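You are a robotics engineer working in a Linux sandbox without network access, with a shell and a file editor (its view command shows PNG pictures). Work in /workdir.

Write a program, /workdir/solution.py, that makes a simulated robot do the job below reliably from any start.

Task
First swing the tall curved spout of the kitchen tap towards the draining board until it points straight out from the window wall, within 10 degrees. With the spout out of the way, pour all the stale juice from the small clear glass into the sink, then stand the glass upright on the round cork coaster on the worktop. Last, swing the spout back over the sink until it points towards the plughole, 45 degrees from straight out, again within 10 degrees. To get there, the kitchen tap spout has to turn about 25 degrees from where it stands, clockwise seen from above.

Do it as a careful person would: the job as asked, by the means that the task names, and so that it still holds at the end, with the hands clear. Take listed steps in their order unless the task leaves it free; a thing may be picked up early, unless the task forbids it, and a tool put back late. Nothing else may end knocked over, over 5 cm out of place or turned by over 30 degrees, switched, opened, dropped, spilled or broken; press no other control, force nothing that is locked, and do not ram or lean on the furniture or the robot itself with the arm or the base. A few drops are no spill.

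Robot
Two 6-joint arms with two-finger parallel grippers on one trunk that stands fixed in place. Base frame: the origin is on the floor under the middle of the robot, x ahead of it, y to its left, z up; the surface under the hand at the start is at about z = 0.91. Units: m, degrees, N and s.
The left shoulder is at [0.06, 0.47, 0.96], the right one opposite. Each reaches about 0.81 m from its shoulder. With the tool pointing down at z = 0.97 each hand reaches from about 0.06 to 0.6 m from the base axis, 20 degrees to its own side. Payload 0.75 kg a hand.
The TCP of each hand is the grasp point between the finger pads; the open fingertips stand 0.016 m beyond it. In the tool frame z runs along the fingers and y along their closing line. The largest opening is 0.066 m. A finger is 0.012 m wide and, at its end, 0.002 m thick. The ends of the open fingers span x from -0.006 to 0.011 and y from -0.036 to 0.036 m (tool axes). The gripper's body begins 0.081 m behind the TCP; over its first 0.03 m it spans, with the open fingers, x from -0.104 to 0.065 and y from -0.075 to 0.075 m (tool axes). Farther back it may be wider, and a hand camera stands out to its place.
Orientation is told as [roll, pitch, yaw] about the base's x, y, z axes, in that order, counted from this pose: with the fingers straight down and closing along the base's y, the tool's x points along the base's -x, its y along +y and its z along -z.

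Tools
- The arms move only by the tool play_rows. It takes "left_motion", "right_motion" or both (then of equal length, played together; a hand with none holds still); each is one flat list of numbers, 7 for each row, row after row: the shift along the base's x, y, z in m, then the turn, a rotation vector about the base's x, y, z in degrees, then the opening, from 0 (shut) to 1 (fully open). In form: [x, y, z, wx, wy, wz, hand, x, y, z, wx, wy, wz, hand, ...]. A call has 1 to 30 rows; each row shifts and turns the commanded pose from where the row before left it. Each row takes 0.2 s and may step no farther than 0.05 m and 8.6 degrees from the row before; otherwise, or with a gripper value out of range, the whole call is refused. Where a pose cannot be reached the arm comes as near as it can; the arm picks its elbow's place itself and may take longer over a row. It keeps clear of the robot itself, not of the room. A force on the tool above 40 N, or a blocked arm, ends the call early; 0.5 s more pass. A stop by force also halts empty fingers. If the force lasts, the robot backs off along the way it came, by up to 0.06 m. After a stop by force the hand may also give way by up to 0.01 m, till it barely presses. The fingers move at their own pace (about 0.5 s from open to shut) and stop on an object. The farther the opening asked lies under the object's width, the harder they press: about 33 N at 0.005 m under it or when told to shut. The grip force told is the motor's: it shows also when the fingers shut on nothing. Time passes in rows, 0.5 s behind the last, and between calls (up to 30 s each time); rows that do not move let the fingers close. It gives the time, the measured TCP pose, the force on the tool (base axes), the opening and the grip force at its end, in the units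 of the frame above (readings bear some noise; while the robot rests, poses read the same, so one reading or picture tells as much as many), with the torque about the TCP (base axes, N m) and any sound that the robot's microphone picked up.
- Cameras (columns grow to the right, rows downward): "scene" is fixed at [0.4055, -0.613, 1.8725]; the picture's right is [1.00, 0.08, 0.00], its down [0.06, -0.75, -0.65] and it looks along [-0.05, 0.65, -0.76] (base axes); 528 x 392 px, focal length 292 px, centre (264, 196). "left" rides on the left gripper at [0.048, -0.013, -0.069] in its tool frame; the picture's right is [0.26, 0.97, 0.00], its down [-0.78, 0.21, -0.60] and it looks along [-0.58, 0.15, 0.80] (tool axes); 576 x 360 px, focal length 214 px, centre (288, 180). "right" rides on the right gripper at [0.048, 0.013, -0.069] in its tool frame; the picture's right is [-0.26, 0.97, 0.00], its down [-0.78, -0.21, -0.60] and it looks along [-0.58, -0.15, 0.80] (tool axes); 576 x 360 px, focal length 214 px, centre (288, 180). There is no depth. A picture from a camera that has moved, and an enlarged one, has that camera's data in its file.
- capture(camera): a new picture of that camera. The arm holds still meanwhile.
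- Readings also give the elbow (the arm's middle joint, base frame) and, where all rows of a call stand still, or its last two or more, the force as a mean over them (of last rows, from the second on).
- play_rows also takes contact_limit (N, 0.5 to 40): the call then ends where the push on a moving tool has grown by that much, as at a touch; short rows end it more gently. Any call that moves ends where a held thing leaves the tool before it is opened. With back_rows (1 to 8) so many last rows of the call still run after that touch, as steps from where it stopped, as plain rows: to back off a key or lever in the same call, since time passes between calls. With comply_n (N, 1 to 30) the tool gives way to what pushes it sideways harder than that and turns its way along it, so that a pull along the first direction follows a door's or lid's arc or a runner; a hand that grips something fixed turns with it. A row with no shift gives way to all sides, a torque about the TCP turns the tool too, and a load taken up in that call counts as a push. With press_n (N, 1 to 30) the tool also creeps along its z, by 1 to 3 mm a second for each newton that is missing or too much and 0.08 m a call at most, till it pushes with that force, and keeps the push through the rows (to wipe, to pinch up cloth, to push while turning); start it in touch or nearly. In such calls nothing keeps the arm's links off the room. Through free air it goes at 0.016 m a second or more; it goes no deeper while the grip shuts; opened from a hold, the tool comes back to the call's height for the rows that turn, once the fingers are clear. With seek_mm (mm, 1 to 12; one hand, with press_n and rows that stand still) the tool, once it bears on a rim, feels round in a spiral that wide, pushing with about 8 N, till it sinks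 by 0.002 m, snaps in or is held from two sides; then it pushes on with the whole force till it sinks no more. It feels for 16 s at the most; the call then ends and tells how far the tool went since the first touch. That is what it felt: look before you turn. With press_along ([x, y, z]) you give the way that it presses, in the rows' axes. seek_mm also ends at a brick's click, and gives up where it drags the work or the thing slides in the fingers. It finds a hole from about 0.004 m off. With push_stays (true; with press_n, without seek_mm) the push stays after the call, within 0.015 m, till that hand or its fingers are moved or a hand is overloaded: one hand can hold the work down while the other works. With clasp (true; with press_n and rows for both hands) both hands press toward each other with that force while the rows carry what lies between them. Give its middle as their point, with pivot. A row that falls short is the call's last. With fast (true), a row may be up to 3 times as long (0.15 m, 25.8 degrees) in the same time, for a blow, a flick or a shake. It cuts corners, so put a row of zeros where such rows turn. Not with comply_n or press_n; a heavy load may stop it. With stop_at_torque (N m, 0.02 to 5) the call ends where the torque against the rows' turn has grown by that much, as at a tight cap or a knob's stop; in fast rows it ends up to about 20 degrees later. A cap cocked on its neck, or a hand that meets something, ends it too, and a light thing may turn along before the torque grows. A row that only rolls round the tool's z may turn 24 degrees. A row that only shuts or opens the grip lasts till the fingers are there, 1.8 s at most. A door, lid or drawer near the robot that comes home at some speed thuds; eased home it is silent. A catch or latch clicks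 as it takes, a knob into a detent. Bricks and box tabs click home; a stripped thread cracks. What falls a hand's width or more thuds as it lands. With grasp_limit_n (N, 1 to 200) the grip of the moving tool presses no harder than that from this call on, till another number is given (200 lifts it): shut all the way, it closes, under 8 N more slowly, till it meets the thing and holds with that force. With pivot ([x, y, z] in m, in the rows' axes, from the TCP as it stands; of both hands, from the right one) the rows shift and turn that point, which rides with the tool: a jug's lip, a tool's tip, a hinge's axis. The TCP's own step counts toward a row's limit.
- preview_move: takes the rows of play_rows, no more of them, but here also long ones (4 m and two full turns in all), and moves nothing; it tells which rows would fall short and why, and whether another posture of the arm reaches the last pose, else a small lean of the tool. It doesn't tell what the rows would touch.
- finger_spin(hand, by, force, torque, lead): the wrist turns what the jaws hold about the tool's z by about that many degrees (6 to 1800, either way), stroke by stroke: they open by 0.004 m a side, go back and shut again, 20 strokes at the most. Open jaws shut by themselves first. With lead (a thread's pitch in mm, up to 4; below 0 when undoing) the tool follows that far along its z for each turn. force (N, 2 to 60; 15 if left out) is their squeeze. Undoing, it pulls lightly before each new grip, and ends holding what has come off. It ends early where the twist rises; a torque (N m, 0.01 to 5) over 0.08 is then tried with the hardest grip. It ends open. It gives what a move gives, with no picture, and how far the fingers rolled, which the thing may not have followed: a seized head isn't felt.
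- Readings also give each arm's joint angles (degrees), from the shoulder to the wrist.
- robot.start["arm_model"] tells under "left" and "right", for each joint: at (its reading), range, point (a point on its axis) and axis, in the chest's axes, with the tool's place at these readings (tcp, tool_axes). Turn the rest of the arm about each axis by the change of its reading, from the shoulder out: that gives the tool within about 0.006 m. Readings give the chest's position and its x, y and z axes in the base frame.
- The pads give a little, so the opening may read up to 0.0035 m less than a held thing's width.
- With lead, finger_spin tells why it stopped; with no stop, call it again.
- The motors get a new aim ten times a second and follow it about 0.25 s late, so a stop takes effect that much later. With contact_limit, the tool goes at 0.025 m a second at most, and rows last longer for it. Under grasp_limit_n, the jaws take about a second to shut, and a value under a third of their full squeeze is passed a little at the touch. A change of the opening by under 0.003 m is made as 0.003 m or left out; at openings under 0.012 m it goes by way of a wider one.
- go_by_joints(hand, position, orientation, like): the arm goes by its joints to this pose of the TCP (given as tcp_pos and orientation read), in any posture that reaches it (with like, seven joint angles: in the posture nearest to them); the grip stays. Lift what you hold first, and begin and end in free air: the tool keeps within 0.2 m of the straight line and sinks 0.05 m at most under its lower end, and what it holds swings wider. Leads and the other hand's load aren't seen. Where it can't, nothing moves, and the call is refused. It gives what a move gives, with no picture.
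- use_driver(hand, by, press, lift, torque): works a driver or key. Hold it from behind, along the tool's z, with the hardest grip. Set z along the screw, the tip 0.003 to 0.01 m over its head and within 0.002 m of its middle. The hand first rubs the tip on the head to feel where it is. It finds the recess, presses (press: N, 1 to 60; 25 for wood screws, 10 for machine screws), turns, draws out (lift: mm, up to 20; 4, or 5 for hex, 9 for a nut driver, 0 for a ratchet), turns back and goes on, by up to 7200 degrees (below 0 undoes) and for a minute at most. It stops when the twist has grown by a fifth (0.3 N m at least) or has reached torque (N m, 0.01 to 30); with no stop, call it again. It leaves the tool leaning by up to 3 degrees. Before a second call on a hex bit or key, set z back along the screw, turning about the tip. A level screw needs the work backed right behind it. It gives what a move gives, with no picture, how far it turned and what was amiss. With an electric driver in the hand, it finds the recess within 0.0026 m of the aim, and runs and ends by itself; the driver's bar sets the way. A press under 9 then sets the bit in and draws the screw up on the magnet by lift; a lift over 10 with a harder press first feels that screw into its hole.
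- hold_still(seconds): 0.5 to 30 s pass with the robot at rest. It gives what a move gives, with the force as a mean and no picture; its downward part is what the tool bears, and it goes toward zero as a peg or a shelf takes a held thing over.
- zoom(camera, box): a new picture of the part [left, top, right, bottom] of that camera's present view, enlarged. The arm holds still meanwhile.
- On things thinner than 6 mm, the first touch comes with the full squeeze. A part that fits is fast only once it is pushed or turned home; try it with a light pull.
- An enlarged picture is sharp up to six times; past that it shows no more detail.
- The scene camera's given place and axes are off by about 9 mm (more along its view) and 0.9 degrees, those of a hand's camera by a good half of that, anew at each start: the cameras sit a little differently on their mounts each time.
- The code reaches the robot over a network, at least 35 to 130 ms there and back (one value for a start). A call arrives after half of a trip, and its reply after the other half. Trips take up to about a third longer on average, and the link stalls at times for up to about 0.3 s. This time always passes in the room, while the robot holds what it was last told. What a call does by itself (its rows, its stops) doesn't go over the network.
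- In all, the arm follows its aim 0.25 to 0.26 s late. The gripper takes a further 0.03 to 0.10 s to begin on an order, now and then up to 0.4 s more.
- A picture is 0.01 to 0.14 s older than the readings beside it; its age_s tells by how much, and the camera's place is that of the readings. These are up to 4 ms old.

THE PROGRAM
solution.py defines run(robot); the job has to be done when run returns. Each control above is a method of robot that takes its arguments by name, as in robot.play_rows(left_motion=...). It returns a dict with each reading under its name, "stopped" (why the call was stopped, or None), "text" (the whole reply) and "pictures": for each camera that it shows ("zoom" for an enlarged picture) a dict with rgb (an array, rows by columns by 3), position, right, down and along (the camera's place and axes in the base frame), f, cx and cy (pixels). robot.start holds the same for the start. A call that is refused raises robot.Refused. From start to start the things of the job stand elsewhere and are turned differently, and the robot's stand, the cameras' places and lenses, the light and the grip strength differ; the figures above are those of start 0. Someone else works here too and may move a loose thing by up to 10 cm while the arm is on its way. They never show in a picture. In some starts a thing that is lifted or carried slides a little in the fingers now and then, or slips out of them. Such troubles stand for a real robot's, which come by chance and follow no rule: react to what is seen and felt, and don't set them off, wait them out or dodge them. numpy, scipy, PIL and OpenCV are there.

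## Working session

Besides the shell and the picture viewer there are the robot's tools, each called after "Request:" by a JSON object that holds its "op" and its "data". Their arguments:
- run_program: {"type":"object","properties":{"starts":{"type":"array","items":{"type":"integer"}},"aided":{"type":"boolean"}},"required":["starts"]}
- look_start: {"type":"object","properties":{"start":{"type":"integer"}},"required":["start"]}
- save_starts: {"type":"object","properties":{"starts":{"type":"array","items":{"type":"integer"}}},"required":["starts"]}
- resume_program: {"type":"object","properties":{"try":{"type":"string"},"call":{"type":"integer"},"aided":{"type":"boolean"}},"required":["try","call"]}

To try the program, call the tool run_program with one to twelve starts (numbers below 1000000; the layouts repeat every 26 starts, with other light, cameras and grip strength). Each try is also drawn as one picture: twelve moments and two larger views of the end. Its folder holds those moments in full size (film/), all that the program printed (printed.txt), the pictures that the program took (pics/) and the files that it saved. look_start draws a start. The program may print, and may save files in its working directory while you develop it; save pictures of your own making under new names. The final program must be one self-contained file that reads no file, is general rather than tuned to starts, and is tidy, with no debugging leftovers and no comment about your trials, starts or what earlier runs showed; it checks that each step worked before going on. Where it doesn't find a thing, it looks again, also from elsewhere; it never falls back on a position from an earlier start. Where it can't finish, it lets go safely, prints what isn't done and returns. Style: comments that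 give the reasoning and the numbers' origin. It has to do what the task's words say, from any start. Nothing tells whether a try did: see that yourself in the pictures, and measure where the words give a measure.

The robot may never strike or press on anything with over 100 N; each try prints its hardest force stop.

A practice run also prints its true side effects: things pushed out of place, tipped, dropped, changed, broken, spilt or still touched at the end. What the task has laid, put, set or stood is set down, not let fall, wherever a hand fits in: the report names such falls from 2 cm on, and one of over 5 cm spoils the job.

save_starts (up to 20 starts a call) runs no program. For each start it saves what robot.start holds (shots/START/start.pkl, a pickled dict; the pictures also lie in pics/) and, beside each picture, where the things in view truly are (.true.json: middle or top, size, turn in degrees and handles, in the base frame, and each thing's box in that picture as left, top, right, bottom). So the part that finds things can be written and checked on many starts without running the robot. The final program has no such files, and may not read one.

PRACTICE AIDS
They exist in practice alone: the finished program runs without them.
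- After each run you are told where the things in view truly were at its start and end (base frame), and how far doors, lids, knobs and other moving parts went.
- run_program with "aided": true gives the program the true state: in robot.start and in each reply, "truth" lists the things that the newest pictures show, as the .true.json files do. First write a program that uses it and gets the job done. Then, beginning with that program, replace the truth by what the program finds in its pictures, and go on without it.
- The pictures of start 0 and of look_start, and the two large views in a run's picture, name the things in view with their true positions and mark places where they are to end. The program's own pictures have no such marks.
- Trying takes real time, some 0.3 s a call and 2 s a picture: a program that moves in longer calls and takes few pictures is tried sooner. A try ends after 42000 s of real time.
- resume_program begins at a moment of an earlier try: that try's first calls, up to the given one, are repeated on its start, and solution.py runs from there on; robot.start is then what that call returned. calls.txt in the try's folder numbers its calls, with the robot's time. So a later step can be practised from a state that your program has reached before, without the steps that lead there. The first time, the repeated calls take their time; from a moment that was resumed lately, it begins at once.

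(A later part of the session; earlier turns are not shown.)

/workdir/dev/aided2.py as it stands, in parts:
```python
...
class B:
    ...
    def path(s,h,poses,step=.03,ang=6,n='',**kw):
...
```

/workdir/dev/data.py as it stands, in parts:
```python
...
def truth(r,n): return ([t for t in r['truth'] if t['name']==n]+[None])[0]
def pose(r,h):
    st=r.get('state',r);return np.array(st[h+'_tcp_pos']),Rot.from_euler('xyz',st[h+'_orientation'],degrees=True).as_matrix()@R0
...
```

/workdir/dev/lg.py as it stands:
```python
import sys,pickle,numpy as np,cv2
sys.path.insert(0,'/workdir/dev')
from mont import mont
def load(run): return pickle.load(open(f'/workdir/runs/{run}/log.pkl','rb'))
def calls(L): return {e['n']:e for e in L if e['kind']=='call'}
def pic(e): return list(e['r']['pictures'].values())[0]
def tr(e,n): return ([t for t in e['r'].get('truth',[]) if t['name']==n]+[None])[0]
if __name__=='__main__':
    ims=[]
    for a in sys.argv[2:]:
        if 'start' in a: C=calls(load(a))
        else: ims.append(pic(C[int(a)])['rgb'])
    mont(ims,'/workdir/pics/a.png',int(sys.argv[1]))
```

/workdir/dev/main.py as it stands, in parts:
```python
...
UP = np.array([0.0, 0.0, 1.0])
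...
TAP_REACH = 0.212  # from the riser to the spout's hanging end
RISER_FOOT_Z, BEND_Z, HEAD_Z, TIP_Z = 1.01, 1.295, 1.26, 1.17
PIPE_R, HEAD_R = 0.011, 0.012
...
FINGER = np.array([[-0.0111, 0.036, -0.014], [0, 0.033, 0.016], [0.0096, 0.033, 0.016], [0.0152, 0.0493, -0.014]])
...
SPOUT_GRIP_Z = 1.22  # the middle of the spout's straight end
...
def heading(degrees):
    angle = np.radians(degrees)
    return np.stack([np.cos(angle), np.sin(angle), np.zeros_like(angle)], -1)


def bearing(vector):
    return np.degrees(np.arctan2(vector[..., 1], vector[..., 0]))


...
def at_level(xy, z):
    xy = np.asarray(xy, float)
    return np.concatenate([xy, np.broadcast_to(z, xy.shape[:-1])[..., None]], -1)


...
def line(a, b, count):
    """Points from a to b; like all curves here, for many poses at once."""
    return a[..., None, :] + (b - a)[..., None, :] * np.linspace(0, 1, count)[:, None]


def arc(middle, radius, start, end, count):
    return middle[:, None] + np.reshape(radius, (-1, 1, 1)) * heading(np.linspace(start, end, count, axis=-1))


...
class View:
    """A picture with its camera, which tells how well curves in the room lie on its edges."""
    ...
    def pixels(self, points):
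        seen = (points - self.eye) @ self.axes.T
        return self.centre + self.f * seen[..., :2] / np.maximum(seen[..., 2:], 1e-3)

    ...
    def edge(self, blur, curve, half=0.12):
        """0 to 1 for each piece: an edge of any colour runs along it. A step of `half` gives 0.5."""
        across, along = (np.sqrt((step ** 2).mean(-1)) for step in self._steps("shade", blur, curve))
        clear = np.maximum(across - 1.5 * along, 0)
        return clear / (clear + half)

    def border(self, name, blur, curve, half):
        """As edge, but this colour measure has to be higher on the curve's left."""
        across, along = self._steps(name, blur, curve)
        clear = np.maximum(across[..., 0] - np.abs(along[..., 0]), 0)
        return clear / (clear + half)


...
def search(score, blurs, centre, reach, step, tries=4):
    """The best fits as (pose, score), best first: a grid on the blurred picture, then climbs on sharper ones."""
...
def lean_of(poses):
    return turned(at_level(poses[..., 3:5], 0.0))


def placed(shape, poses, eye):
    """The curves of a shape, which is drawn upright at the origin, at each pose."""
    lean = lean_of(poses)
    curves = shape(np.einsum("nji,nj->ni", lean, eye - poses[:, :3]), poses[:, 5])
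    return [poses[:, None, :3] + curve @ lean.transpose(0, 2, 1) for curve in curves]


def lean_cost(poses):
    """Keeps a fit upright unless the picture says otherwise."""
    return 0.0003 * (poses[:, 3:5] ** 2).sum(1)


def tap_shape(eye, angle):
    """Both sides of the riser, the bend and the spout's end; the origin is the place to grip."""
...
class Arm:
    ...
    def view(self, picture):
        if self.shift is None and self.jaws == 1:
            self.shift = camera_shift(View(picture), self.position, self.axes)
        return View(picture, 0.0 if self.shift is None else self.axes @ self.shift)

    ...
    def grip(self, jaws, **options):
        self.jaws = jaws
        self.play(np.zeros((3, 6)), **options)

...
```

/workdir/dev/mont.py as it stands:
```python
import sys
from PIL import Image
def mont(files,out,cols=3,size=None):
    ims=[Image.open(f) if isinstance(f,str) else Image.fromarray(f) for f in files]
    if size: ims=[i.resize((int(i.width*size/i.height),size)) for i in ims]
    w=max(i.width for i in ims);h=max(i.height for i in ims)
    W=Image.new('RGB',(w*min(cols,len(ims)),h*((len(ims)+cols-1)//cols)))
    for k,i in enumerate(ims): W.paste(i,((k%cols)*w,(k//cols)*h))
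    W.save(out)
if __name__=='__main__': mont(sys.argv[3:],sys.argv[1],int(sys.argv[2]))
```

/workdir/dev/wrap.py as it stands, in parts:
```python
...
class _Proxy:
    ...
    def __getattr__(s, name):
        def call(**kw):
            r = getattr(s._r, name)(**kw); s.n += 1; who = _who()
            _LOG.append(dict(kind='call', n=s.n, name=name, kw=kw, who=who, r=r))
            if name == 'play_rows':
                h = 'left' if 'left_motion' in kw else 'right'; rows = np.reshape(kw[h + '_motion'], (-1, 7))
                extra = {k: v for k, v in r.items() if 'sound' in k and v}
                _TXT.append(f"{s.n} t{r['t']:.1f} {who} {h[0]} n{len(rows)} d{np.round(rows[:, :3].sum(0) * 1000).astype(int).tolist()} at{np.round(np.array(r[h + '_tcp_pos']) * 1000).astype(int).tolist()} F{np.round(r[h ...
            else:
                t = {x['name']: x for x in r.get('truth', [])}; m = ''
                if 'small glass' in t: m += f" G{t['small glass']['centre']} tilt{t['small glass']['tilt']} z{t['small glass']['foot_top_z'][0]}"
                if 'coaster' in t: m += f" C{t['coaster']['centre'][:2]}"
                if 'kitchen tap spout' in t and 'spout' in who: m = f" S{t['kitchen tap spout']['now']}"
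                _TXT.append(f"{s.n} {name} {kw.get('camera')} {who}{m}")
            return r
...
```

View /workdir/pics/a.png

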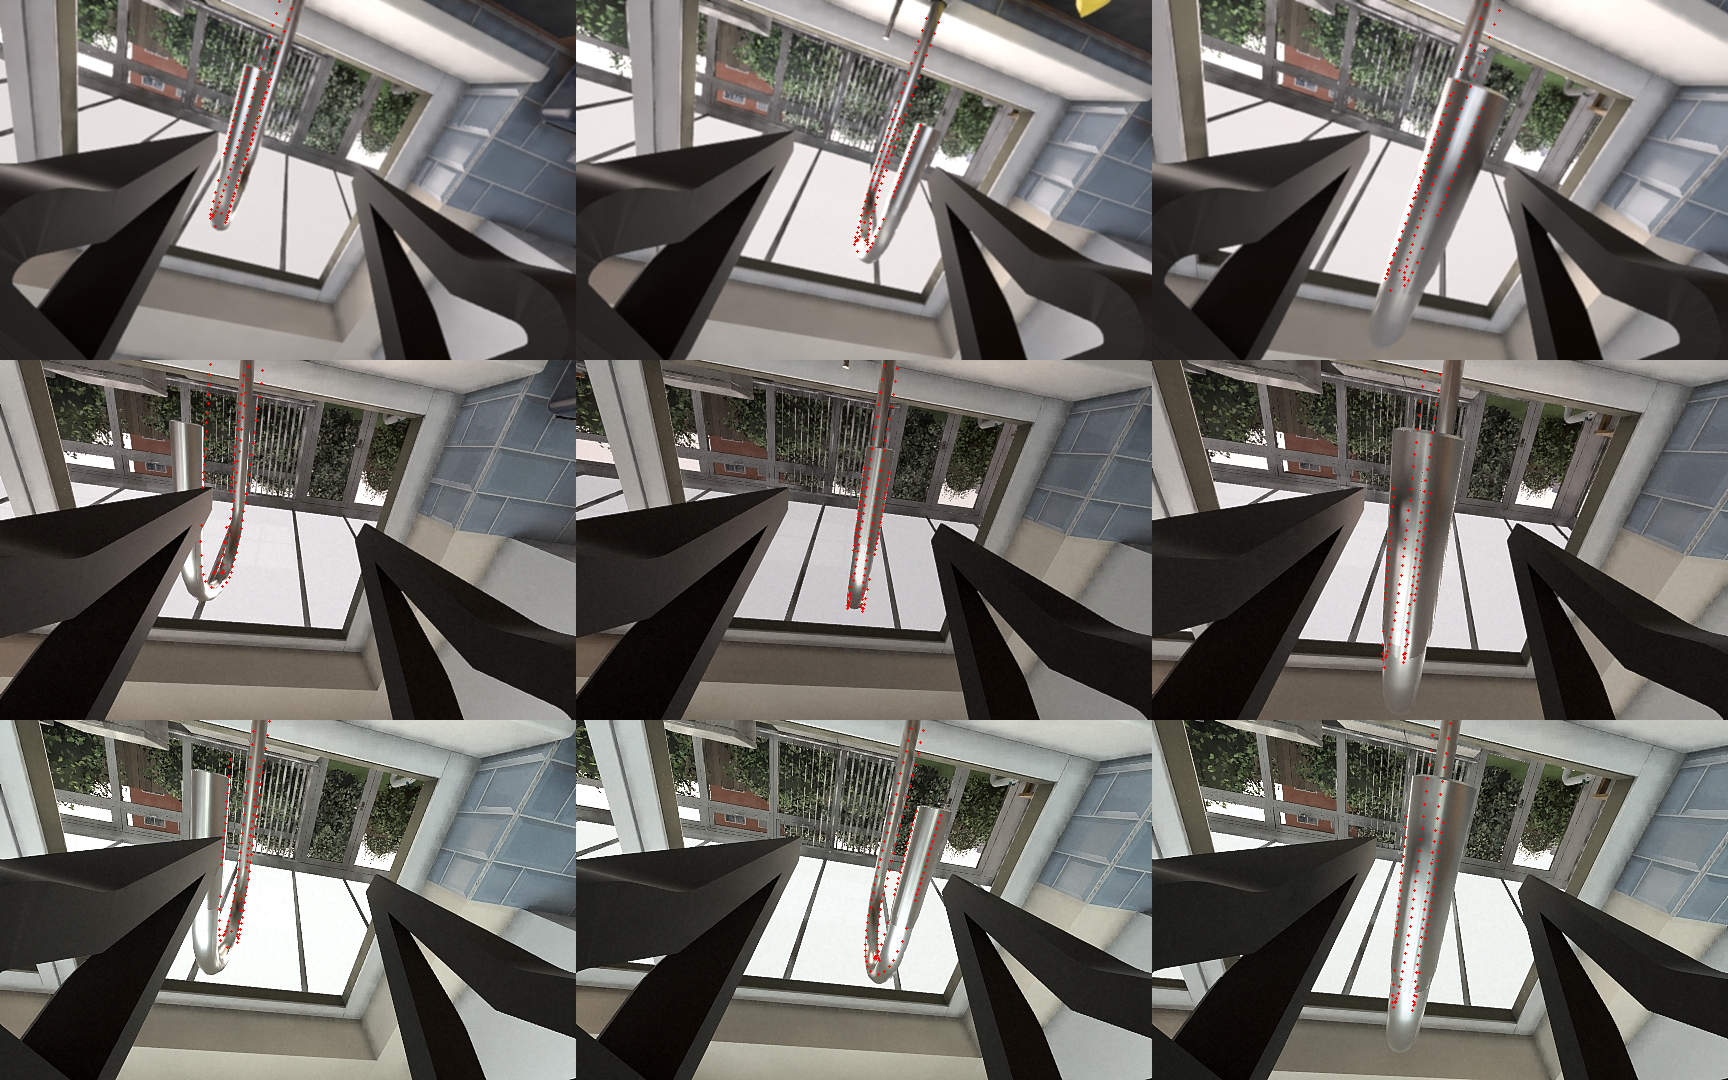

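```bash
cd /workdir && cat > dev/tapset.py <<'E'
import sys,pickle,glob; sys.path.insert(0,'/workdir/dev')
from main import *
import lg,data
D=[]
PIV=np.array([.772,.345,1.22])
def best_shift(items):
    fs=[]
    for p,pos,ax in items:
        v=View(p)
        corners = [(FINGER * (1, side, 1))[::-side] for side in (1, -1)]
        outline = np.array([line(a, b, 9) for finger in corners for a, b in zip(finger, finger[1:])])
        sc=lambda shifts, blur: v.border("dark", blur, pos + (outline - shifts[:, None, None]) @ ax.T, 0.5).mean((1, 2))
        fs.append(search(sc, (3, 1.5, 0.9), (0, 0, 0), (0.016, 0.016, 0.02), (0.002, 0.002, 0.004), 3)[0])
    return fs
for s in data.S:
    its=[]
    for n in ('t1far','t1pre','t2far','t2pre'):
        r=data.get(s,n); pos,ax=data.pose(r,'left'); t=data.truth(r,'kitchen tap spout')
        ang=t['now'] if t else None
        its.append(dict(name=f'6_{s}_{n}',pic=data.pic(r),pos=pos,ax=ax,angle=ang))
    op=[data.get(s,n)['left_opening'] for n in ('t1grip','t2grip')]
    fs=best_shift([(i['pic'],i['pos'],i['ax']) for i in its])
    sh=max(fs,key=lambda f:f[1])[0]
    print(s,op,[ (np.round(f[0]*1000).astype(int).tolist(),round(f[1],2)) for f in fs],[i['angle'] for i in its])
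    for i in its: i['shift']=sh
    D+=its
for run in sorted(glob.glob('/workdir/runs/00[78]_start*')):
    run=run.split('/')[-1]; C=lg.calls(lg.load(run)); its=[]
    for n,e in C.items():
        if e['name']=='capture' and e['kw']['camera']=='left':
            pos,ax=data.pose(C[n-1]['r'],'left'); t=lg.tr(e,'kitchen tap spout')
            its.append(dict(name=f'{run[2:]}_{n}'.replace('start',''),pic=lg.pic(e),pos=pos,ax=ax,angle=t['now']))
    fs=best_shift([(i['pic'],i['pos'],i['ax']) for i in its]); sh=max(fs,key=lambda f:f[1])[0]
    for i in its: i['shift']=sh
    D+=its
for i in D: i['grip']=PIV-TAP_REACH*heading(float(i['angle']))
pickle.dump(D,open('/workdir/dev/tapset.pkl','wb')); print(len(D))
E
python dev/tapset.py
```

```text
Traceback (most recent call last):
  File "/workdir/dev/tapset.py", line 21, in <module>
    op=[data.get(s,n)['left_opening'] for n in ('t1grip','t2grip')]
        ~~~~~~~~~~~~~^^^^^^^^^^^^^^^^
KeyError: 'left_opening'
```

```bash
cd /workdir && sed -i "s/data.get(s,n)\['left_opening'\]/data.get(s,n).get('state',data.get(s,n))['left_opening']/" dev/tapset.py && python dev/tapset.py && cat > dev/t19.py <<'E'
import sys,pickle; sys.path.insert(0,'/workdir/dev')
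from main import *
from mont import mont
D=pickle.load(open('dev/tapset.pkl','rb'))
ims=[]
for i in D:
    if i['name'] in ('6_3_t1far','6_3_t2pre','6_7_t1pre','6_8_t2far','6_10_t1pre','6_15_t2pre','6_16_t1far','6_4_t1pre'):
        v=View(i['pic'],i['ax']@i['shift']); u=v.pixels(i['grip']).astype(int)
        x=np.clip(u[0]-100,0,376)
        ims.append(cv2.resize(i['pic']['rgb'][:,x:x+200],None,fx=1.6,fy=1.6,interpolation=cv2.INTER_CUBIC))
mont(ims,'pics/a.png',4)
E
python dev/t19.py
```

```text
0 [0.0205, 0.0203] [([-9, -3, 22], 0.35), ([-3, -4, 3], 0.62), ([-5, -1, 8], 0.35), ([-3, -4, 3], 0.54)] [25.0, 25.0, 12.4, 12.4]
1 [0.0201, 0.0211] [([-2, -2, 16], 0.33), ([5, -3, -3], 0.57), ([-1, -2, 15], 0.31), ([5, -3, -4], 0.48)] [25.0, 25.0, 7.6, 7.6]
3 [0.0189, 0.0] [([-9, -1, 15], 0.33), ([-2, -2, -5], 0.52), ([-2, -2, -4], 0.47), ([-3, -2, -4], 0.47)] [25.0, 25.0, 9.6, 9.6]
4 [0.019, 0.0197] [([-5, 1, 6], 0.32), ([-3, -2, 0], 0.55), ([-4, 1, 7], 0.34), ([-3, -2, 0], 0.47)] [25.0, 25.0, 7.2, 7.2]
5 [0.0209, 0.021] [([1, 0, 5], 0.38), ([2, 0, 6], 0.61), ([2, 0, 5], 0.33), ([2, 0, 5], 0.51)] [25.0, 25.0, 9.7, 9.7]
6 [0.0187, 0.0187] [([-10, -1, 22], 0.31), ([-4, -2, 3], 0.64), ([-4, -2, 2], 0.36), ([-4, -2, 2], 0.57)] [25.0, 25.0, 9.6, 9.6]
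7 [0.0215, 0.0215] [([1, -3, 3], 0.38), ([1, -3, 4], 0.6), ([-5, -2, 23], 0.35), ([1, -3, 4], 0.48)] [25.0, 25.0, 9.0, 9.0]
8 [0.0202, 0.0] [([-2, 4, 8], 0.35), ([0, 1, 1], 0.58), ([0, 1, 1], 0.53), ([0, 1, 1], 0.54)] [25.0, 25.0, 7.4, 7.4]
10 [0.0165, 0.0169] [([-1, 3, 13], 0.33), ([2, 0, 8], 0.54), ([1, 1, 8], 0.42), ([1, 0, 8], 0.54)] [25.0, 25.0, 6.7, 6.7]
11 [0.0239, 0.0] [([-1, 5, 1], 0.3), ([0, 6, 1], 0.59), ([0, 6, 1], 0.54), ([0, 6, 1], 0.56)] [25.0, 25.0, 12.3, 12.3]
15 [0.0211, 0.0] [([-3, 4, 17], 0.37), ([3, 3, -2], 0.59), ([3, 3, -2], 0.49), ([4, 3, -2], 0.49)] [25.0, 25.0, 11.4, 11.4]
16 [0.0196, 0.0] [([4, -15, -12], 0.3), ([-8, 6, 10], 0.57), ([-7, 6, 10], 0.5), ([-7, 6, 9], 0.5)] [25.0, 25.0, 6.1, 6.1]
84
```

View /workdir/pics/a.png

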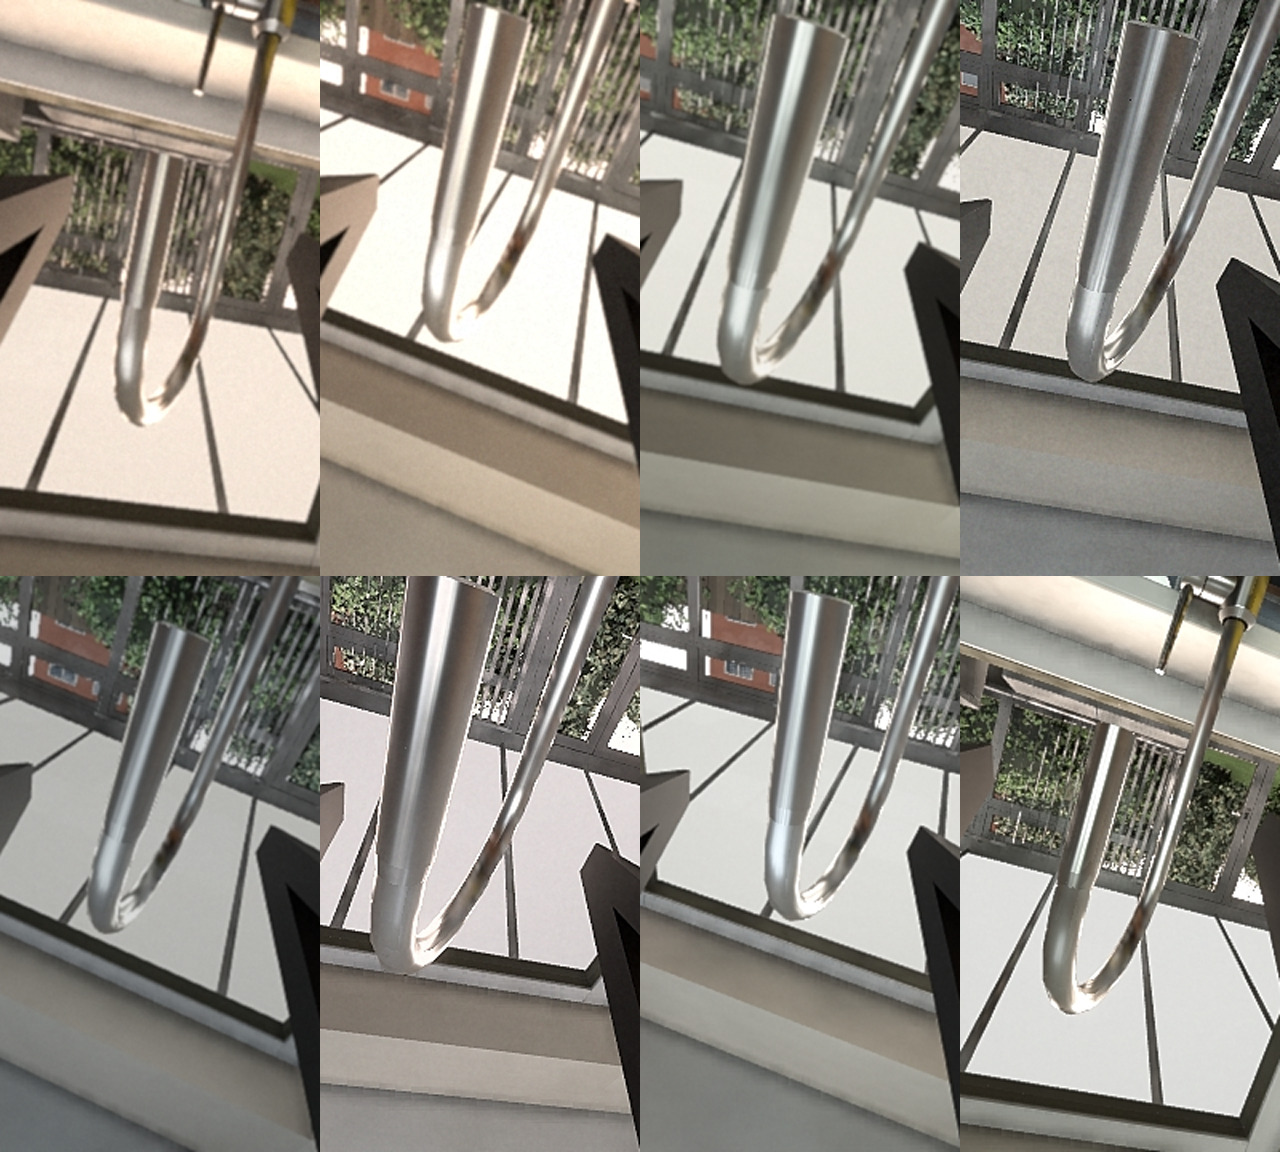

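```bash
cd /workdir && cat > dev/t20.py <<'E'
import sys,pickle,time; sys.path.insert(0,'/workdir/dev')
from main import *
from mont import mont
from multiprocessing import Pool
np.set_printoptions(suppress=True,linewidth=200,precision=1)
D=pickle.load(open('dev/tapset.pkl','rb'))
def shape2(eye,angle):
    c=tap_shape(eye,angle)
    tip=np.broadcast_to((TIP_Z-SPOUT_GRIP_Z)*UP,eye.shape)
    b=bearing(eye)
    return c+[arc(tip,HEAD_R,b-70,b+70,7)]
def parts(view,poses,blur):
    e=[view.edge(blur,c)+0.02 for c in placed(shape2,poses,view.eye)]
    return [np.sqrt(e[i]*e[i+1]).mean(1) for i in (0,2,4)]+[e[6].mean(1)]
def sight(view,grip,angle,deep,wide,mode):
    def pose_of(p):
        lean=lean_of(np.column_stack([p[:,:2],p[:,:1],p[:,2:4]]))
        pt=view.eye+np.einsum('nij,nj->ni',lean,at_level(p[:,:2],SPOUT_GRIP_Z)-view.eye)
        return np.column_stack([pt,p[:,2:5]])
    def score(p,blur):
        P=pose_of(p); r,b,h,t=parts(view,P,blur)
        if mode==0: s=(r*b*h*t)**.25
        elif mode==1: s=(r+b+h+t)/4
        return s-lean_cost(P)-0.0005*(p[:,4]-angle)**2
    f=search(score,(4,2,1),(*grip[:2],0,0,angle),(deep,wide,6,7.5,6),(0.013,0.004,3,2.5,3),8)
    return pose_of(f[0][0][None])[0],f[0][1],f[0][0]
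def job(a):
    k,mode=a;i=D[k];rng=np.random.default_rng(k)
    v=View(i['pic'],i['ax']@i['shift']);g=i['grip']+np.r_[rng.uniform(-.03,.03,2),0];t=time.time()
    P,val,p=sight(v,g,i['angle']+rng.uniform(-3,3),.04,.056,mode)
    return P,val,p,time.time()-t
if __name__=='__main__':
    mode=int(sys.argv[1]); ks=[k for k in range(len(D)) if D[k]['grip'][0]-D[k]['pos'][0]>0.04]
    with Pool(2) as pool: R=pool.map(job,[(k,mode) for k in ks])
    pickle.dump(dict(zip(ks,R)),open('dev/t20.pkl','wb'))
    for k,(P,val,p,t) in zip(ks,R):
        i=D[k];print(k,i['name'],f"d{(i['grip'][0]-i['pos'][0])*1000:.0f}",(P[:3]-i['grip'])*1000,P[3:5],f"{P[5]-i['angle']:.1f} {val:.2f}")
    print(np.mean([r[3] for r in R]))
E
OMP_NUM_THREADS=1 python dev/t20.py 0
```

```text
0 6_0_t1far d148 [-5.5 10.8 -9.6] [-4.   2.2] -4.5 0.59
1 6_0_t1pre d68 [20.9 32.3 24.9] [ 6.4 -7.2] -4.2 0.35
2 6_0_t2far d138 [-9.8  6.  -9.8] [-2.7  3.4] 0.1 0.60
3 6_0_t2pre d81 [23.4 -1.6 25.1] [-0.1 -8.1] 0.9 0.28
4 6_1_t1far d148 [16.  21.3  2.3] [ 2.1 -0.3] -3.7 0.46
5 6_1_t1pre d67 [27.3  1.2 17. ] [ 2.1 -5.6] 1.4 0.53
6 6_1_t2far d139 [14.5  0.1  9.2] [ 2.  -2.7] -0.8 0.62
7 6_1_t2pre d64 [21.8 -5.7  6.3] [ 1.6 -2.7] 1.8 0.54
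8 6_3_t1far d148 [ 52.6  25.4 -14. ] [-3.   2.5] -4.9 0.48
9 6_3_t1pre d68 [47.5  2.6  8. ] [-1.9 -2.5] 0.6 0.47
10 6_3_t2far d94 [28.6 -6.7  6.8] [ 0. -2.] 0.8 0.55
11 6_3_t2pre d93 [17.4 -4.2  6.9] [ 1.  -2.3] 0.2 0.50
12 6_4_t1far d148 [ 2.8  0.2 11.5] [ 1.1 -2.8] -0.7 0.53
13 6_4_t1pre d68 [15.3 -6.8 14.7] [ 1.9 -5.5] 0.6 0.50
14 6_4_t2far d139 [22.2 -2.1 -4.9] [0.2 1.1] 1.2 0.52
15 6_4_t2pre d63 [ 34.  -14.1   7.9] [ 1.5 -3.1] 1.4 0.42
16 6_5_t1far d148 [15.   0.9 -0.9] [-5.5  0.2] 1.8 0.59
17 6_5_t1pre d68 [17.3 -2.2  5.3] [-4.3 -2.1] -0.3 0.43
18 6_5_t2far d138 [-17.4   7.9  -8.8] [-5.  4.] 0.4 0.54
19 6_5_t2pre d79 [49.3 -0.9 33.9] [ 0.1 -9.8] -0.8 0.36
20 6_6_t1far d147 [37.9 22.5  6.5] [-0.8 -1.5] -5.9 0.57
21 6_6_t1pre d68 [47.8 22.8 12.7] [ 0.9 -3.8] -5.2 0.32
22 6_6_t2far d139 [-1.3  1.  -4.8] [-0.8  1.5] -0.5 0.58
23 6_6_t2pre d63 [ 29.8 -10.5  14.2] [-1.8 -4.5] 1.9 0.57
24 6_7_t1far d148 [23.1 24.1 -4.5] [-2.9  0.7] -1.3 0.61
25 6_7_t1pre d67 [-3.3 -9.6 12.3] [-2.  -5.3] 3.5 0.36
26 6_7_t2far d138 [36.8 22.4  3.3] [-2.5 -0.3] -5.6 0.57
27 6_7_t2pre d62 [18.1  1.6  6.5] [-1.5 -2.2] 0.9 0.51
28 6_8_t1far d148 [ 0.8 -1.4 -2.9] [1.6 0.7] 0.7 0.52
29 6_8_t1pre d67 [26.5 -2.9 16.1] [ 1.2 -5.6] 0.3 0.47
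30 6_8_t2far d94 [ 19.5 -10.   13.1] [ 0.  -4.1] -0.5 0.42
31 6_8_t2pre d93 [ 68.6 -12.8  10. ] [ 0.2 -2.5] 1.0 0.51
32 6_10_t1far d147 [ -6.8 -13.4  17.8] [ 0.  -4.7] -2.6 0.62
33 6_10_t1pre d67 [ 48.4 -18.6   9.7] [ 2.1 -3.3] 0.9 0.45
34 6_10_t2far d140 [ -1.   -6.1 -17. ] [1.6 4. ] -1.0 0.51
35 6_10_t2pre d64 [ 23.1 -27.7  18.2] [-0.6 -6.6] 0.2 0.57
36 6_11_t1far d147 [-1.3 -5.4  3.8] [-3.9 -0.8] 7.3 0.55
37 6_11_t1pre d66 [19.4 14.9  6.7] [-2.2 -2.7] 1.6 0.40
38 6_11_t2far d99 [21.8  5.5 13.3] [-5.5 -2.7] 1.5 0.58
39 6_11_t2pre d96 [32.5  3.7 12.7] [-6.2 -2.2] 1.6 0.51
40 6_15_t1far d147 [ 1.6 -0.1  0.2] [-4.8  0. ] 1.5 0.62
41 6_15_t1pre d67 [61.4  7.   1.3] [-4.7 -0.5] 3.0 0.50
42 6_15_t2far d98 [35.9 -4.4  5.2] [-5.3  0. ] 0.7 0.52
43 6_15_t2pre d95 [27.4 -2.8  5.2] [-5.7  0. ] 0.6 0.53
44 6_16_t1far d148 [ 10.3 -22.1   6.5] [ 2.1 -1.9] 1.3 0.54
45 6_16_t1pre d67 [ 22.3 -12.5  11.3] [ 5.8 -4.7] -0.6 0.39
46 6_16_t2far d93 [ 20.2 -12.2   0.8] [ 7. -2.] -0.5 0.36
47 6_16_t2pre d93 [  3.7 -12.6  16.3] [ 7.2 -7.7] -1.9 0.30
48 7_0_6 d106 [10.6  3.1  3.3] [-2.9 -0.9] -1.3 0.51
50 7_0_16 d110 [-18.8  -0.4  -6.3] [-3.5  2.3] -1.5 0.58
52 7_0_26 d106 [30.8  1.6  1.1] [-5.1 -0.2] -1.0 0.54
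54 7_0_37 d107 [11.2  1.7  4. ] [-2.6 -1.1] -1.1 0.50
56 7_1_6 d138 [48.6  6.4 15.3] [ 1.2 -3.1] 3.6 0.52
57 7_1_8 d70 [22.1  3.4 14.3] [ 2.3 -4.4] 2.0 0.57
58 7_1_18 d154 [ -5.  -13.2 -20.9] [-3.   5.2] 1.4 0.45
59 7_1_20 d86 [44.4  5.5 13.5] [ 3.5 -3.2] 4.0 0.51
60 8_0_6 d96 [10.6 -1.7  9.7] [-2.7 -2.2] 0.0 0.56
61 8_0_8 d99 [59.  11.5 -3. ] [-3.5 -0.2] 2.9 0.54
62 8_0_10 d65 [30.9  9.9  1.1] [-2.8 -0.8] 0.2 0.54
63 8_0_69 d99 [20.8 -3.1 12.7] [-4.5 -2.6] -0.7 0.51
64 8_0_71 d97 [60.9 15.  -3.7] [-1.9  0.3] -0.4 0.58
66 8_1_6 d129 [20.5 -0.8 13.7] [ 0.5 -3.4] 0.3 0.50
67 8_1_8 d127 [33.8 11.7 16.9] [ 1.5 -3.4] -0.1 0.56
68 8_1_11 d78 [38.1  4.  11.8] [ 1.2 -3.3] 2.9 0.58
69 8_1_69 d135 [ 29.    2.4 -21.7] [0.5 5. ] 1.9 0.48
70 8_1_71 d128 [11.4  4.  15.5] [ 1.7 -3.4] 1.0 0.53
71 8_1_73 d75 [ 20.8   2.1 -16.1] [0.7 5.3] 1.3 0.48
72 8_2_6 d126 [15.8  3.9 13.7] [ 4.7 -3.9] -0.2 0.47
73 8_2_8 d124 [ 47.5  15.1 -21.2] [-0.5  4.7] -2.9 0.47
74 8_2_11 d62 [41.2  4.7 11.5] [ 2.7 -3.4] 2.3 0.51
75 8_2_67 d126 [  6.3   6.6 -22.8] [4.5 5.9] -3.2 0.51
76 8_2_69 d124 [ 35.7  -6.4 -20.9] [3.  5.9] 6.1 0.56
78 8_5_6 d133 [15.8 -6.9 19.3] [-5.2 -2.8] 1.1 0.59
79 8_5_8 d132 [54.2  4.5  6.6] [-5.  -1.9] 3.3 0.55
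80 8_5_10 d79 [33.8  2.3  5.8] [-6.  -2.3] 1.8 0.53
81 8_5_66 d131 [28.8 -8.3 20.1] [-5.8 -3. ] 0.6 0.48
82 8_5_68 d132 [61.8  9.1  5.7] [-5.6 -2. ] -0.6 0.59
1.6537447068598363
```

```bash
cd /workdir && cat > dev/t21.py <<'E'
import sys,pickle; sys.path.insert(0,'/workdir/dev')
from t20 import *
R=pickle.load(open('dev/t20.pkl','rb'))
ims=[]
for k in map(int,sys.argv[1:]):
    i=D[k];v=View(i['pic'],i['ax']@i['shift']); u=v.pixels(i['grip']).astype(int)
    x=np.clip(u[0]-85,0,406);Z=2
    im=cv2.resize(i['pic']['rgb'][:,x:x+170],None,fx=Z,fy=Z,interpolation=cv2.INTER_CUBIC)
    for P,col in ((R[k][0],(255,0,0)),(np.r_[i['grip'],0,0,i['angle']],(0,90,255))):
        for c in placed(shape2,P[None],v.eye):
            for q in v.pixels(c[0]): cv2.circle(im,(int((q[0]-x)*Z),int(q[1]*Z)),1,col,-1)
    ims.append(im)
mont(ims,'pics/a.png',4)
E
python dev/t21.py 9 31 41 61 28 40 64 82
```

```text
(no output)
```

View /workdir/pics/a.png

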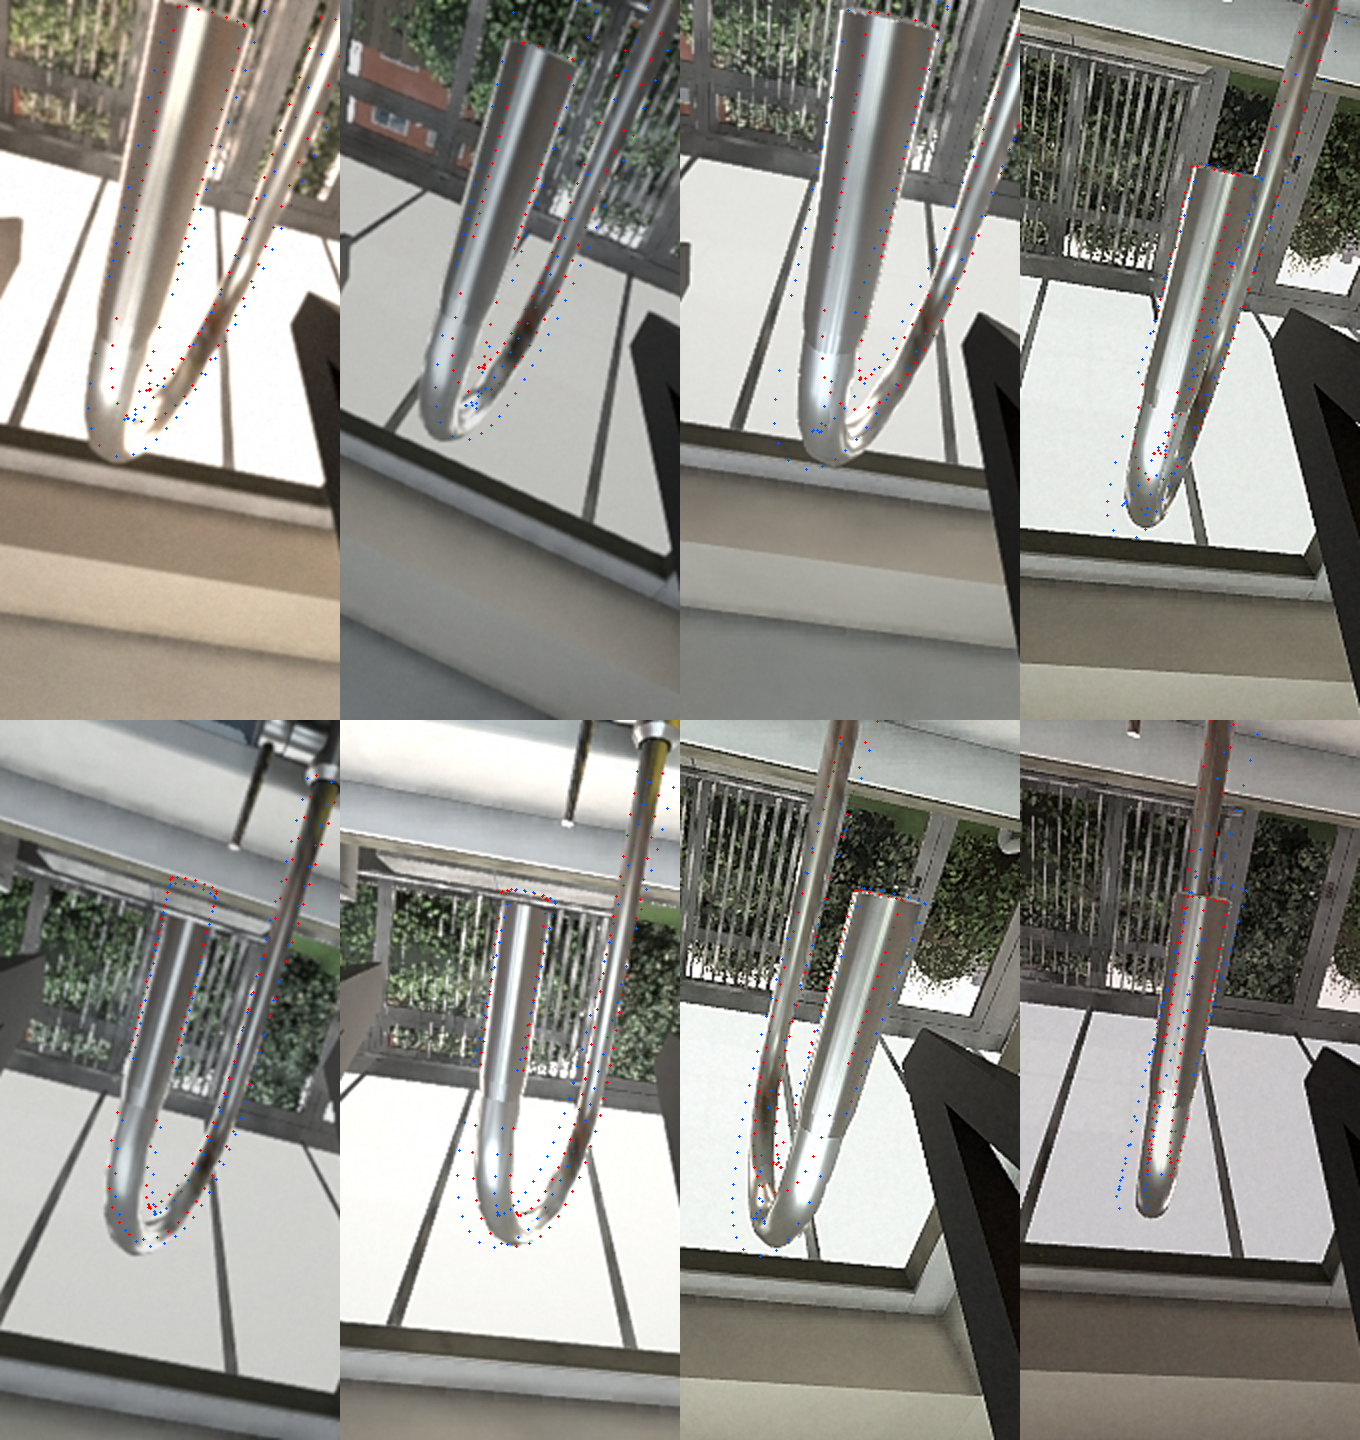

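```bash
cd /workdir && cat > dev/t22.py <<'E'
import sys,pickle,time; sys.path.insert(0,'/workdir/dev')
import main as M
from main import *
from mont import mont
from multiprocessing import Pool
np.set_printoptions(suppress=True,linewidth=200,precision=1)
D=pickle.load(open('dev/tapset.pkl','rb'))
K=dict(TIP_Z=1.18,HEAD_R=0.013,PIPE_R=0.011,BEND_Z=1.295,HEAD_Z=1.29,g=0.5,half=0.12,mode=0,show=0)
for a in sys.argv[1:]:
    if '=' in a: k,v=a.split('=');K[k]=float(v)
for k in ('TIP_Z','HEAD_R','PIPE_R','BEND_Z','HEAD_Z'): setattr(M,k,K[k])
def shape2(eye,angle):
    c=tap_shape(eye,angle)
    c=[x[:,::-1] if i%2==0 else x for i,x in enumerate(c)]
    tip=np.broadcast_to((M.TIP_Z-SPOUT_GRIP_Z)*UP,eye.shape)
    b=bearing(eye)
    return c+[arc(tip,M.HEAD_R,b-70,b+70,7)]
def parts(view,poses,blur):
    cs=placed(shape2,poses,view.eye)
    e=[np.maximum(view.border('dark',blur,c[:,::SG],K['half']),K['g']*view.edge(blur,c[:,::SG]))+0.02 for c in cs[:6]]
    return [np.sqrt(e[i]*e[i+1][:,::-1]).mean(1) for i in (0,2,4)]+[view.edge(blur,cs[6]).mean(1)+.02]
SG=int(K.get('sg',1))
def sight(view,grip,angle,deep,wide,mode):
    def pose_of(p):
        lean=lean_of(np.column_stack([p[:,:2],p[:,:1],p[:,2:4]]))
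        pt=view.eye+np.einsum('nij,nj->ni',lean,at_level(p[:,:2],SPOUT_GRIP_Z)-view.eye)
        return np.column_stack([pt,p[:,2:5]])
    def score(p,blur):
        P=pose_of(p); r,b,h,t=parts(view,P,blur)
        if mode==0: s=(r*b*h*t)**.25
        elif mode==1: s=(r+2*b+2*h+t)/6
        return s-lean_cost(P)-0.0005*(p[:,4]-angle)**2
    f=search(score,(3,1.6,1),(*grip[:2],0,0,angle),(deep,wide,6,7.5,6),(0.013,0.004,3,2.5,3),10)
    return pose_of(f[0][0][None])[0],f[0][1],f[0][0]
def job(a):
    k,mode=a;i=D[k];rng=np.random.default_rng(k)
    v=View(i['pic'],i['ax']@i['shift']);g=i['grip']+np.r_[rng.uniform(-.03,.03,2),0];t=time.time()
    P,val,p=sight(v,g,i['angle']+rng.uniform(-3,3),.04,.056,mode)
    return P,val,p,time.time()-t
if __name__=='__main__':
    ks=[k for k in range(len(D)) if D[k]['grip'][0]-D[k]['pos'][0]>0.04]
    with Pool(2) as pool: R=pool.map(job,[(k,K['mode']) for k in ks])
    pickle.dump(dict(zip(ks,R)),open('dev/t20.pkl','wb'))
    E=np.array([(r[0][:3]-D[k]['grip'])*1000 for k,r in zip(ks,R)]);d=np.array([D[k]['grip'][0]-D[k]['pos'][0] for k in ks])
    if K['show']:
      for k,(P,val,p,t) in zip(ks,R):
        i=D[k];print(k,i['name'],f"d{(i['grip'][0]-i['pos'][0])*1000:.0f}",(P[:3]-i['grip'])*1000,P[3:5],f"{P[5]-i['angle']:.1f} {val:.2f}")
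    for m in (d<.11,d>=.11): print(sys.argv[1:],'x pct',np.percentile(E[m,0],[0,10,50,90,100]),'y',np.percentile(E[m,1],[0,10,50,90,100]),'z',np.percentile(E[m,2],[10,50,90]),f'{np.mean([r[1] for r in R]):.3f} {np.mean([r[3] for r in R]):.1f}s')
E
export OMP_NUM_THREADS=1; python dev/t22.py sg=1; python dev/t22.py sg=-1
```

```text
['sg=1'] x pct [-21.5   3.4  26.9  46.1 101.9] y [-35.  -12.9  -0.5  18.3  28.2] z [-9.   0.6  8.2] 0.441 2.6s
['sg=1'] x pct [-49.6  -5.5  21.8  49.6  96.8] y [-18.2  -1.3  13.9  24.1  28.9] z [-21.4  -6.    8.6] 0.441 2.6s
['sg=-1'] x pct [-42.5   6.4  45.6  79.5  90.9] y [-23.9 -14.    1.9  20.8  46.7] z [-17.7   0.3   9.9] 0.400 2.7s
['sg=-1'] x pct [-41.5 -19.5  36.5  91.1 116.5] y [-28.8 -18.   -0.2  20.5  31.9] z [-29.5  -6.9   8.8] 0.400 2.7s
```

```bash
cd /workdir && export OMP_NUM_THREADS=1; python dev/t22.py sg=1 g=0 show=1 | tail -42 && sed -i 's/from t20/from t22/; s/sys.argv\[1:\]/[a for a in sys.argv[1:] if "=" not in a]/' dev/t21.py && sed -i 's/,1,col,-1/,2 if col[0] else 1,col,-1/' dev/t21.py && python dev/t21.py 9 31 41 61 57 67 64 82
```

```text
37 6_11_t1pre d66 [-17.4  31.6   2.5] [ 2.6 -0.5] -2.7 0.27
38 6_11_t2far d99 [13.9  5.5  3.2] [-4.  0.] 5.3 0.45
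39 6_11_t2pre d96 [15.3  6.7  4.3] [-2.2 -0.9] 4.7 0.35
40 6_15_t1far d147 [ 0.2 16.4 -5.7] [-4.4  1.1] -3.5 0.43
41 6_15_t1pre d67 [16.2  1.6 -4.9] [-3.9  1.8] -6.2 0.33
42 6_15_t2far d98 [23.1 -5.3 -4.4] [-3.1  2.2] 5.4 0.41
43 6_15_t2pre d95 [28.3 -7.1 -4.4] [-4.2  2.5] 1.5 0.39
44 6_16_t1far d148 [49.  15.7 -4.2] [2.2 1. ] -6.9 0.43
45 6_16_t1pre d67 [ 37.9 -25.2  14.5] [-1.6 -4.8] -0.1 0.23
46 6_16_t2far d93 [ 58.2 -15.6   3.1] [ 5.2 -2. ] 1.5 0.29
47 6_16_t2pre d93 [ 59.  -15.2   0. ] [ 5.8 -1.2] 1.2 0.26
48 7_0_6 d106 [-33.4  -3.5 -15.5] [-4.   6.2] 1.6 0.33
50 7_0_16 d110 [31.6 -2.3 -9.4] [-4.4  2.6] 1.5 0.35
52 7_0_26 d106 [23.4 -2.6 -7.9] [-4.8  2.4] 1.0 0.41
54 7_0_37 d107 [  0.3  12.9 -27.7] [-5.4  8.5] -4.2 0.35
56 7_1_6 d138 [49.8  6.4  4.9] [ 0.7 -1. ] 3.8 0.42
57 7_1_8 d70 [32.3  4.7  4.3] [ 2.7 -1. ] 6.0 0.41
58 7_1_18 d154 [33.8  7.7 25.5] [ 5. -5.] 4.9 0.26
59 7_1_20 d86 [33.8  4.6  3.7] [ 1.9 -0.8] 0.5 0.49
60 8_0_6 d96 [-20.6  19.9  -9.4] [-3.9  4.5] -6.5 0.33
61 8_0_8 d99 [ 37.4  12.1 -12.3] [-2.6  2.6] -4.3 0.39
62 8_0_10 d65 [23.7  3.6 -8. ] [-3.5  2.4] 4.2 0.40
63 8_0_69 d99 [ 35.2   1.8 -16. ] [-2.8  5. ] 1.3 0.37
64 8_0_71 d97 [ 79.6   5.8 -15.3] [-3.   2.7] 1.4 0.47
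66 8_1_6 d129 [29.9 -1.6  3.5] [ 1.4 -1. ] 3.0 0.32
67 8_1_8 d127 [-22.7  -3.3   4.9] [ 1.9 -0.8] -1.0 0.43
68 8_1_11 d78 [34.1  2.8  1.9] [ 0.8 -0.5] 3.4 0.40
69 8_1_69 d135 [ 61.8  -7.4 -37.1] [0.9 7.5] 6.8 0.38
70 8_1_71 d128 [25.8  8.7  6.1] [ 1.5 -1. ] -0.2 0.45
71 8_1_73 d75 [40.   3.8  1.7] [ 1.9 -0.3] -2.6 0.45
72 8_2_6 d126 [38.   3.7  3.2] [ 4.5 -1.1] 3.6 0.39
73 8_2_8 d124 [52.2 21.5 19.6] [ 3.6 -3. ] 2.6 0.48
74 8_2_11 d62 [40.2  6.   1.7] [ 3.8 -0.2] 3.6 0.45
75 8_2_67 d126 [55.8  3.5 -6.6] [5.6 1. ] -3.8 0.51
76 8_2_69 d124 [40.7 17.5 16. ] [ 4.1 -2.1] -0.0 0.45
78 8_5_6 d133 [0.9 6.6 8.7] [ 0.2 -2.5] 0.0 0.30
79 8_5_8 d132 [ 7.2 -2.1 -4. ] [-5.5  0.7] 0.6 0.38
80 8_5_10 d79 [-3.6 -1.  -2.1] [-4.5  0.5] -0.6 0.35
81 8_5_66 d131 [-11.9  26.4 -17.5] [-1.2  5.5] -4.8 0.30
82 8_5_68 d132 [27.   2.9 -3.7] [-3.6  0.4] -1.8 0.28
['sg=1', 'g=0', 'show=1'] x pct [-33.4  -2.   23.7  42.2  79.6] y [-25.2 -15.6  -1.   12.7  37.2] z [-11.7   0.4   7.1] 0.381 2.5s
['sg=1', 'g=0', 'show=1'] x pct [-22.7 -14.2  22.3  49.5  61.8] y [-7.4 -2.3 13.1 22.5 27.8] z [-15.7  -4.3   8.1] 0.381 2.5s
```

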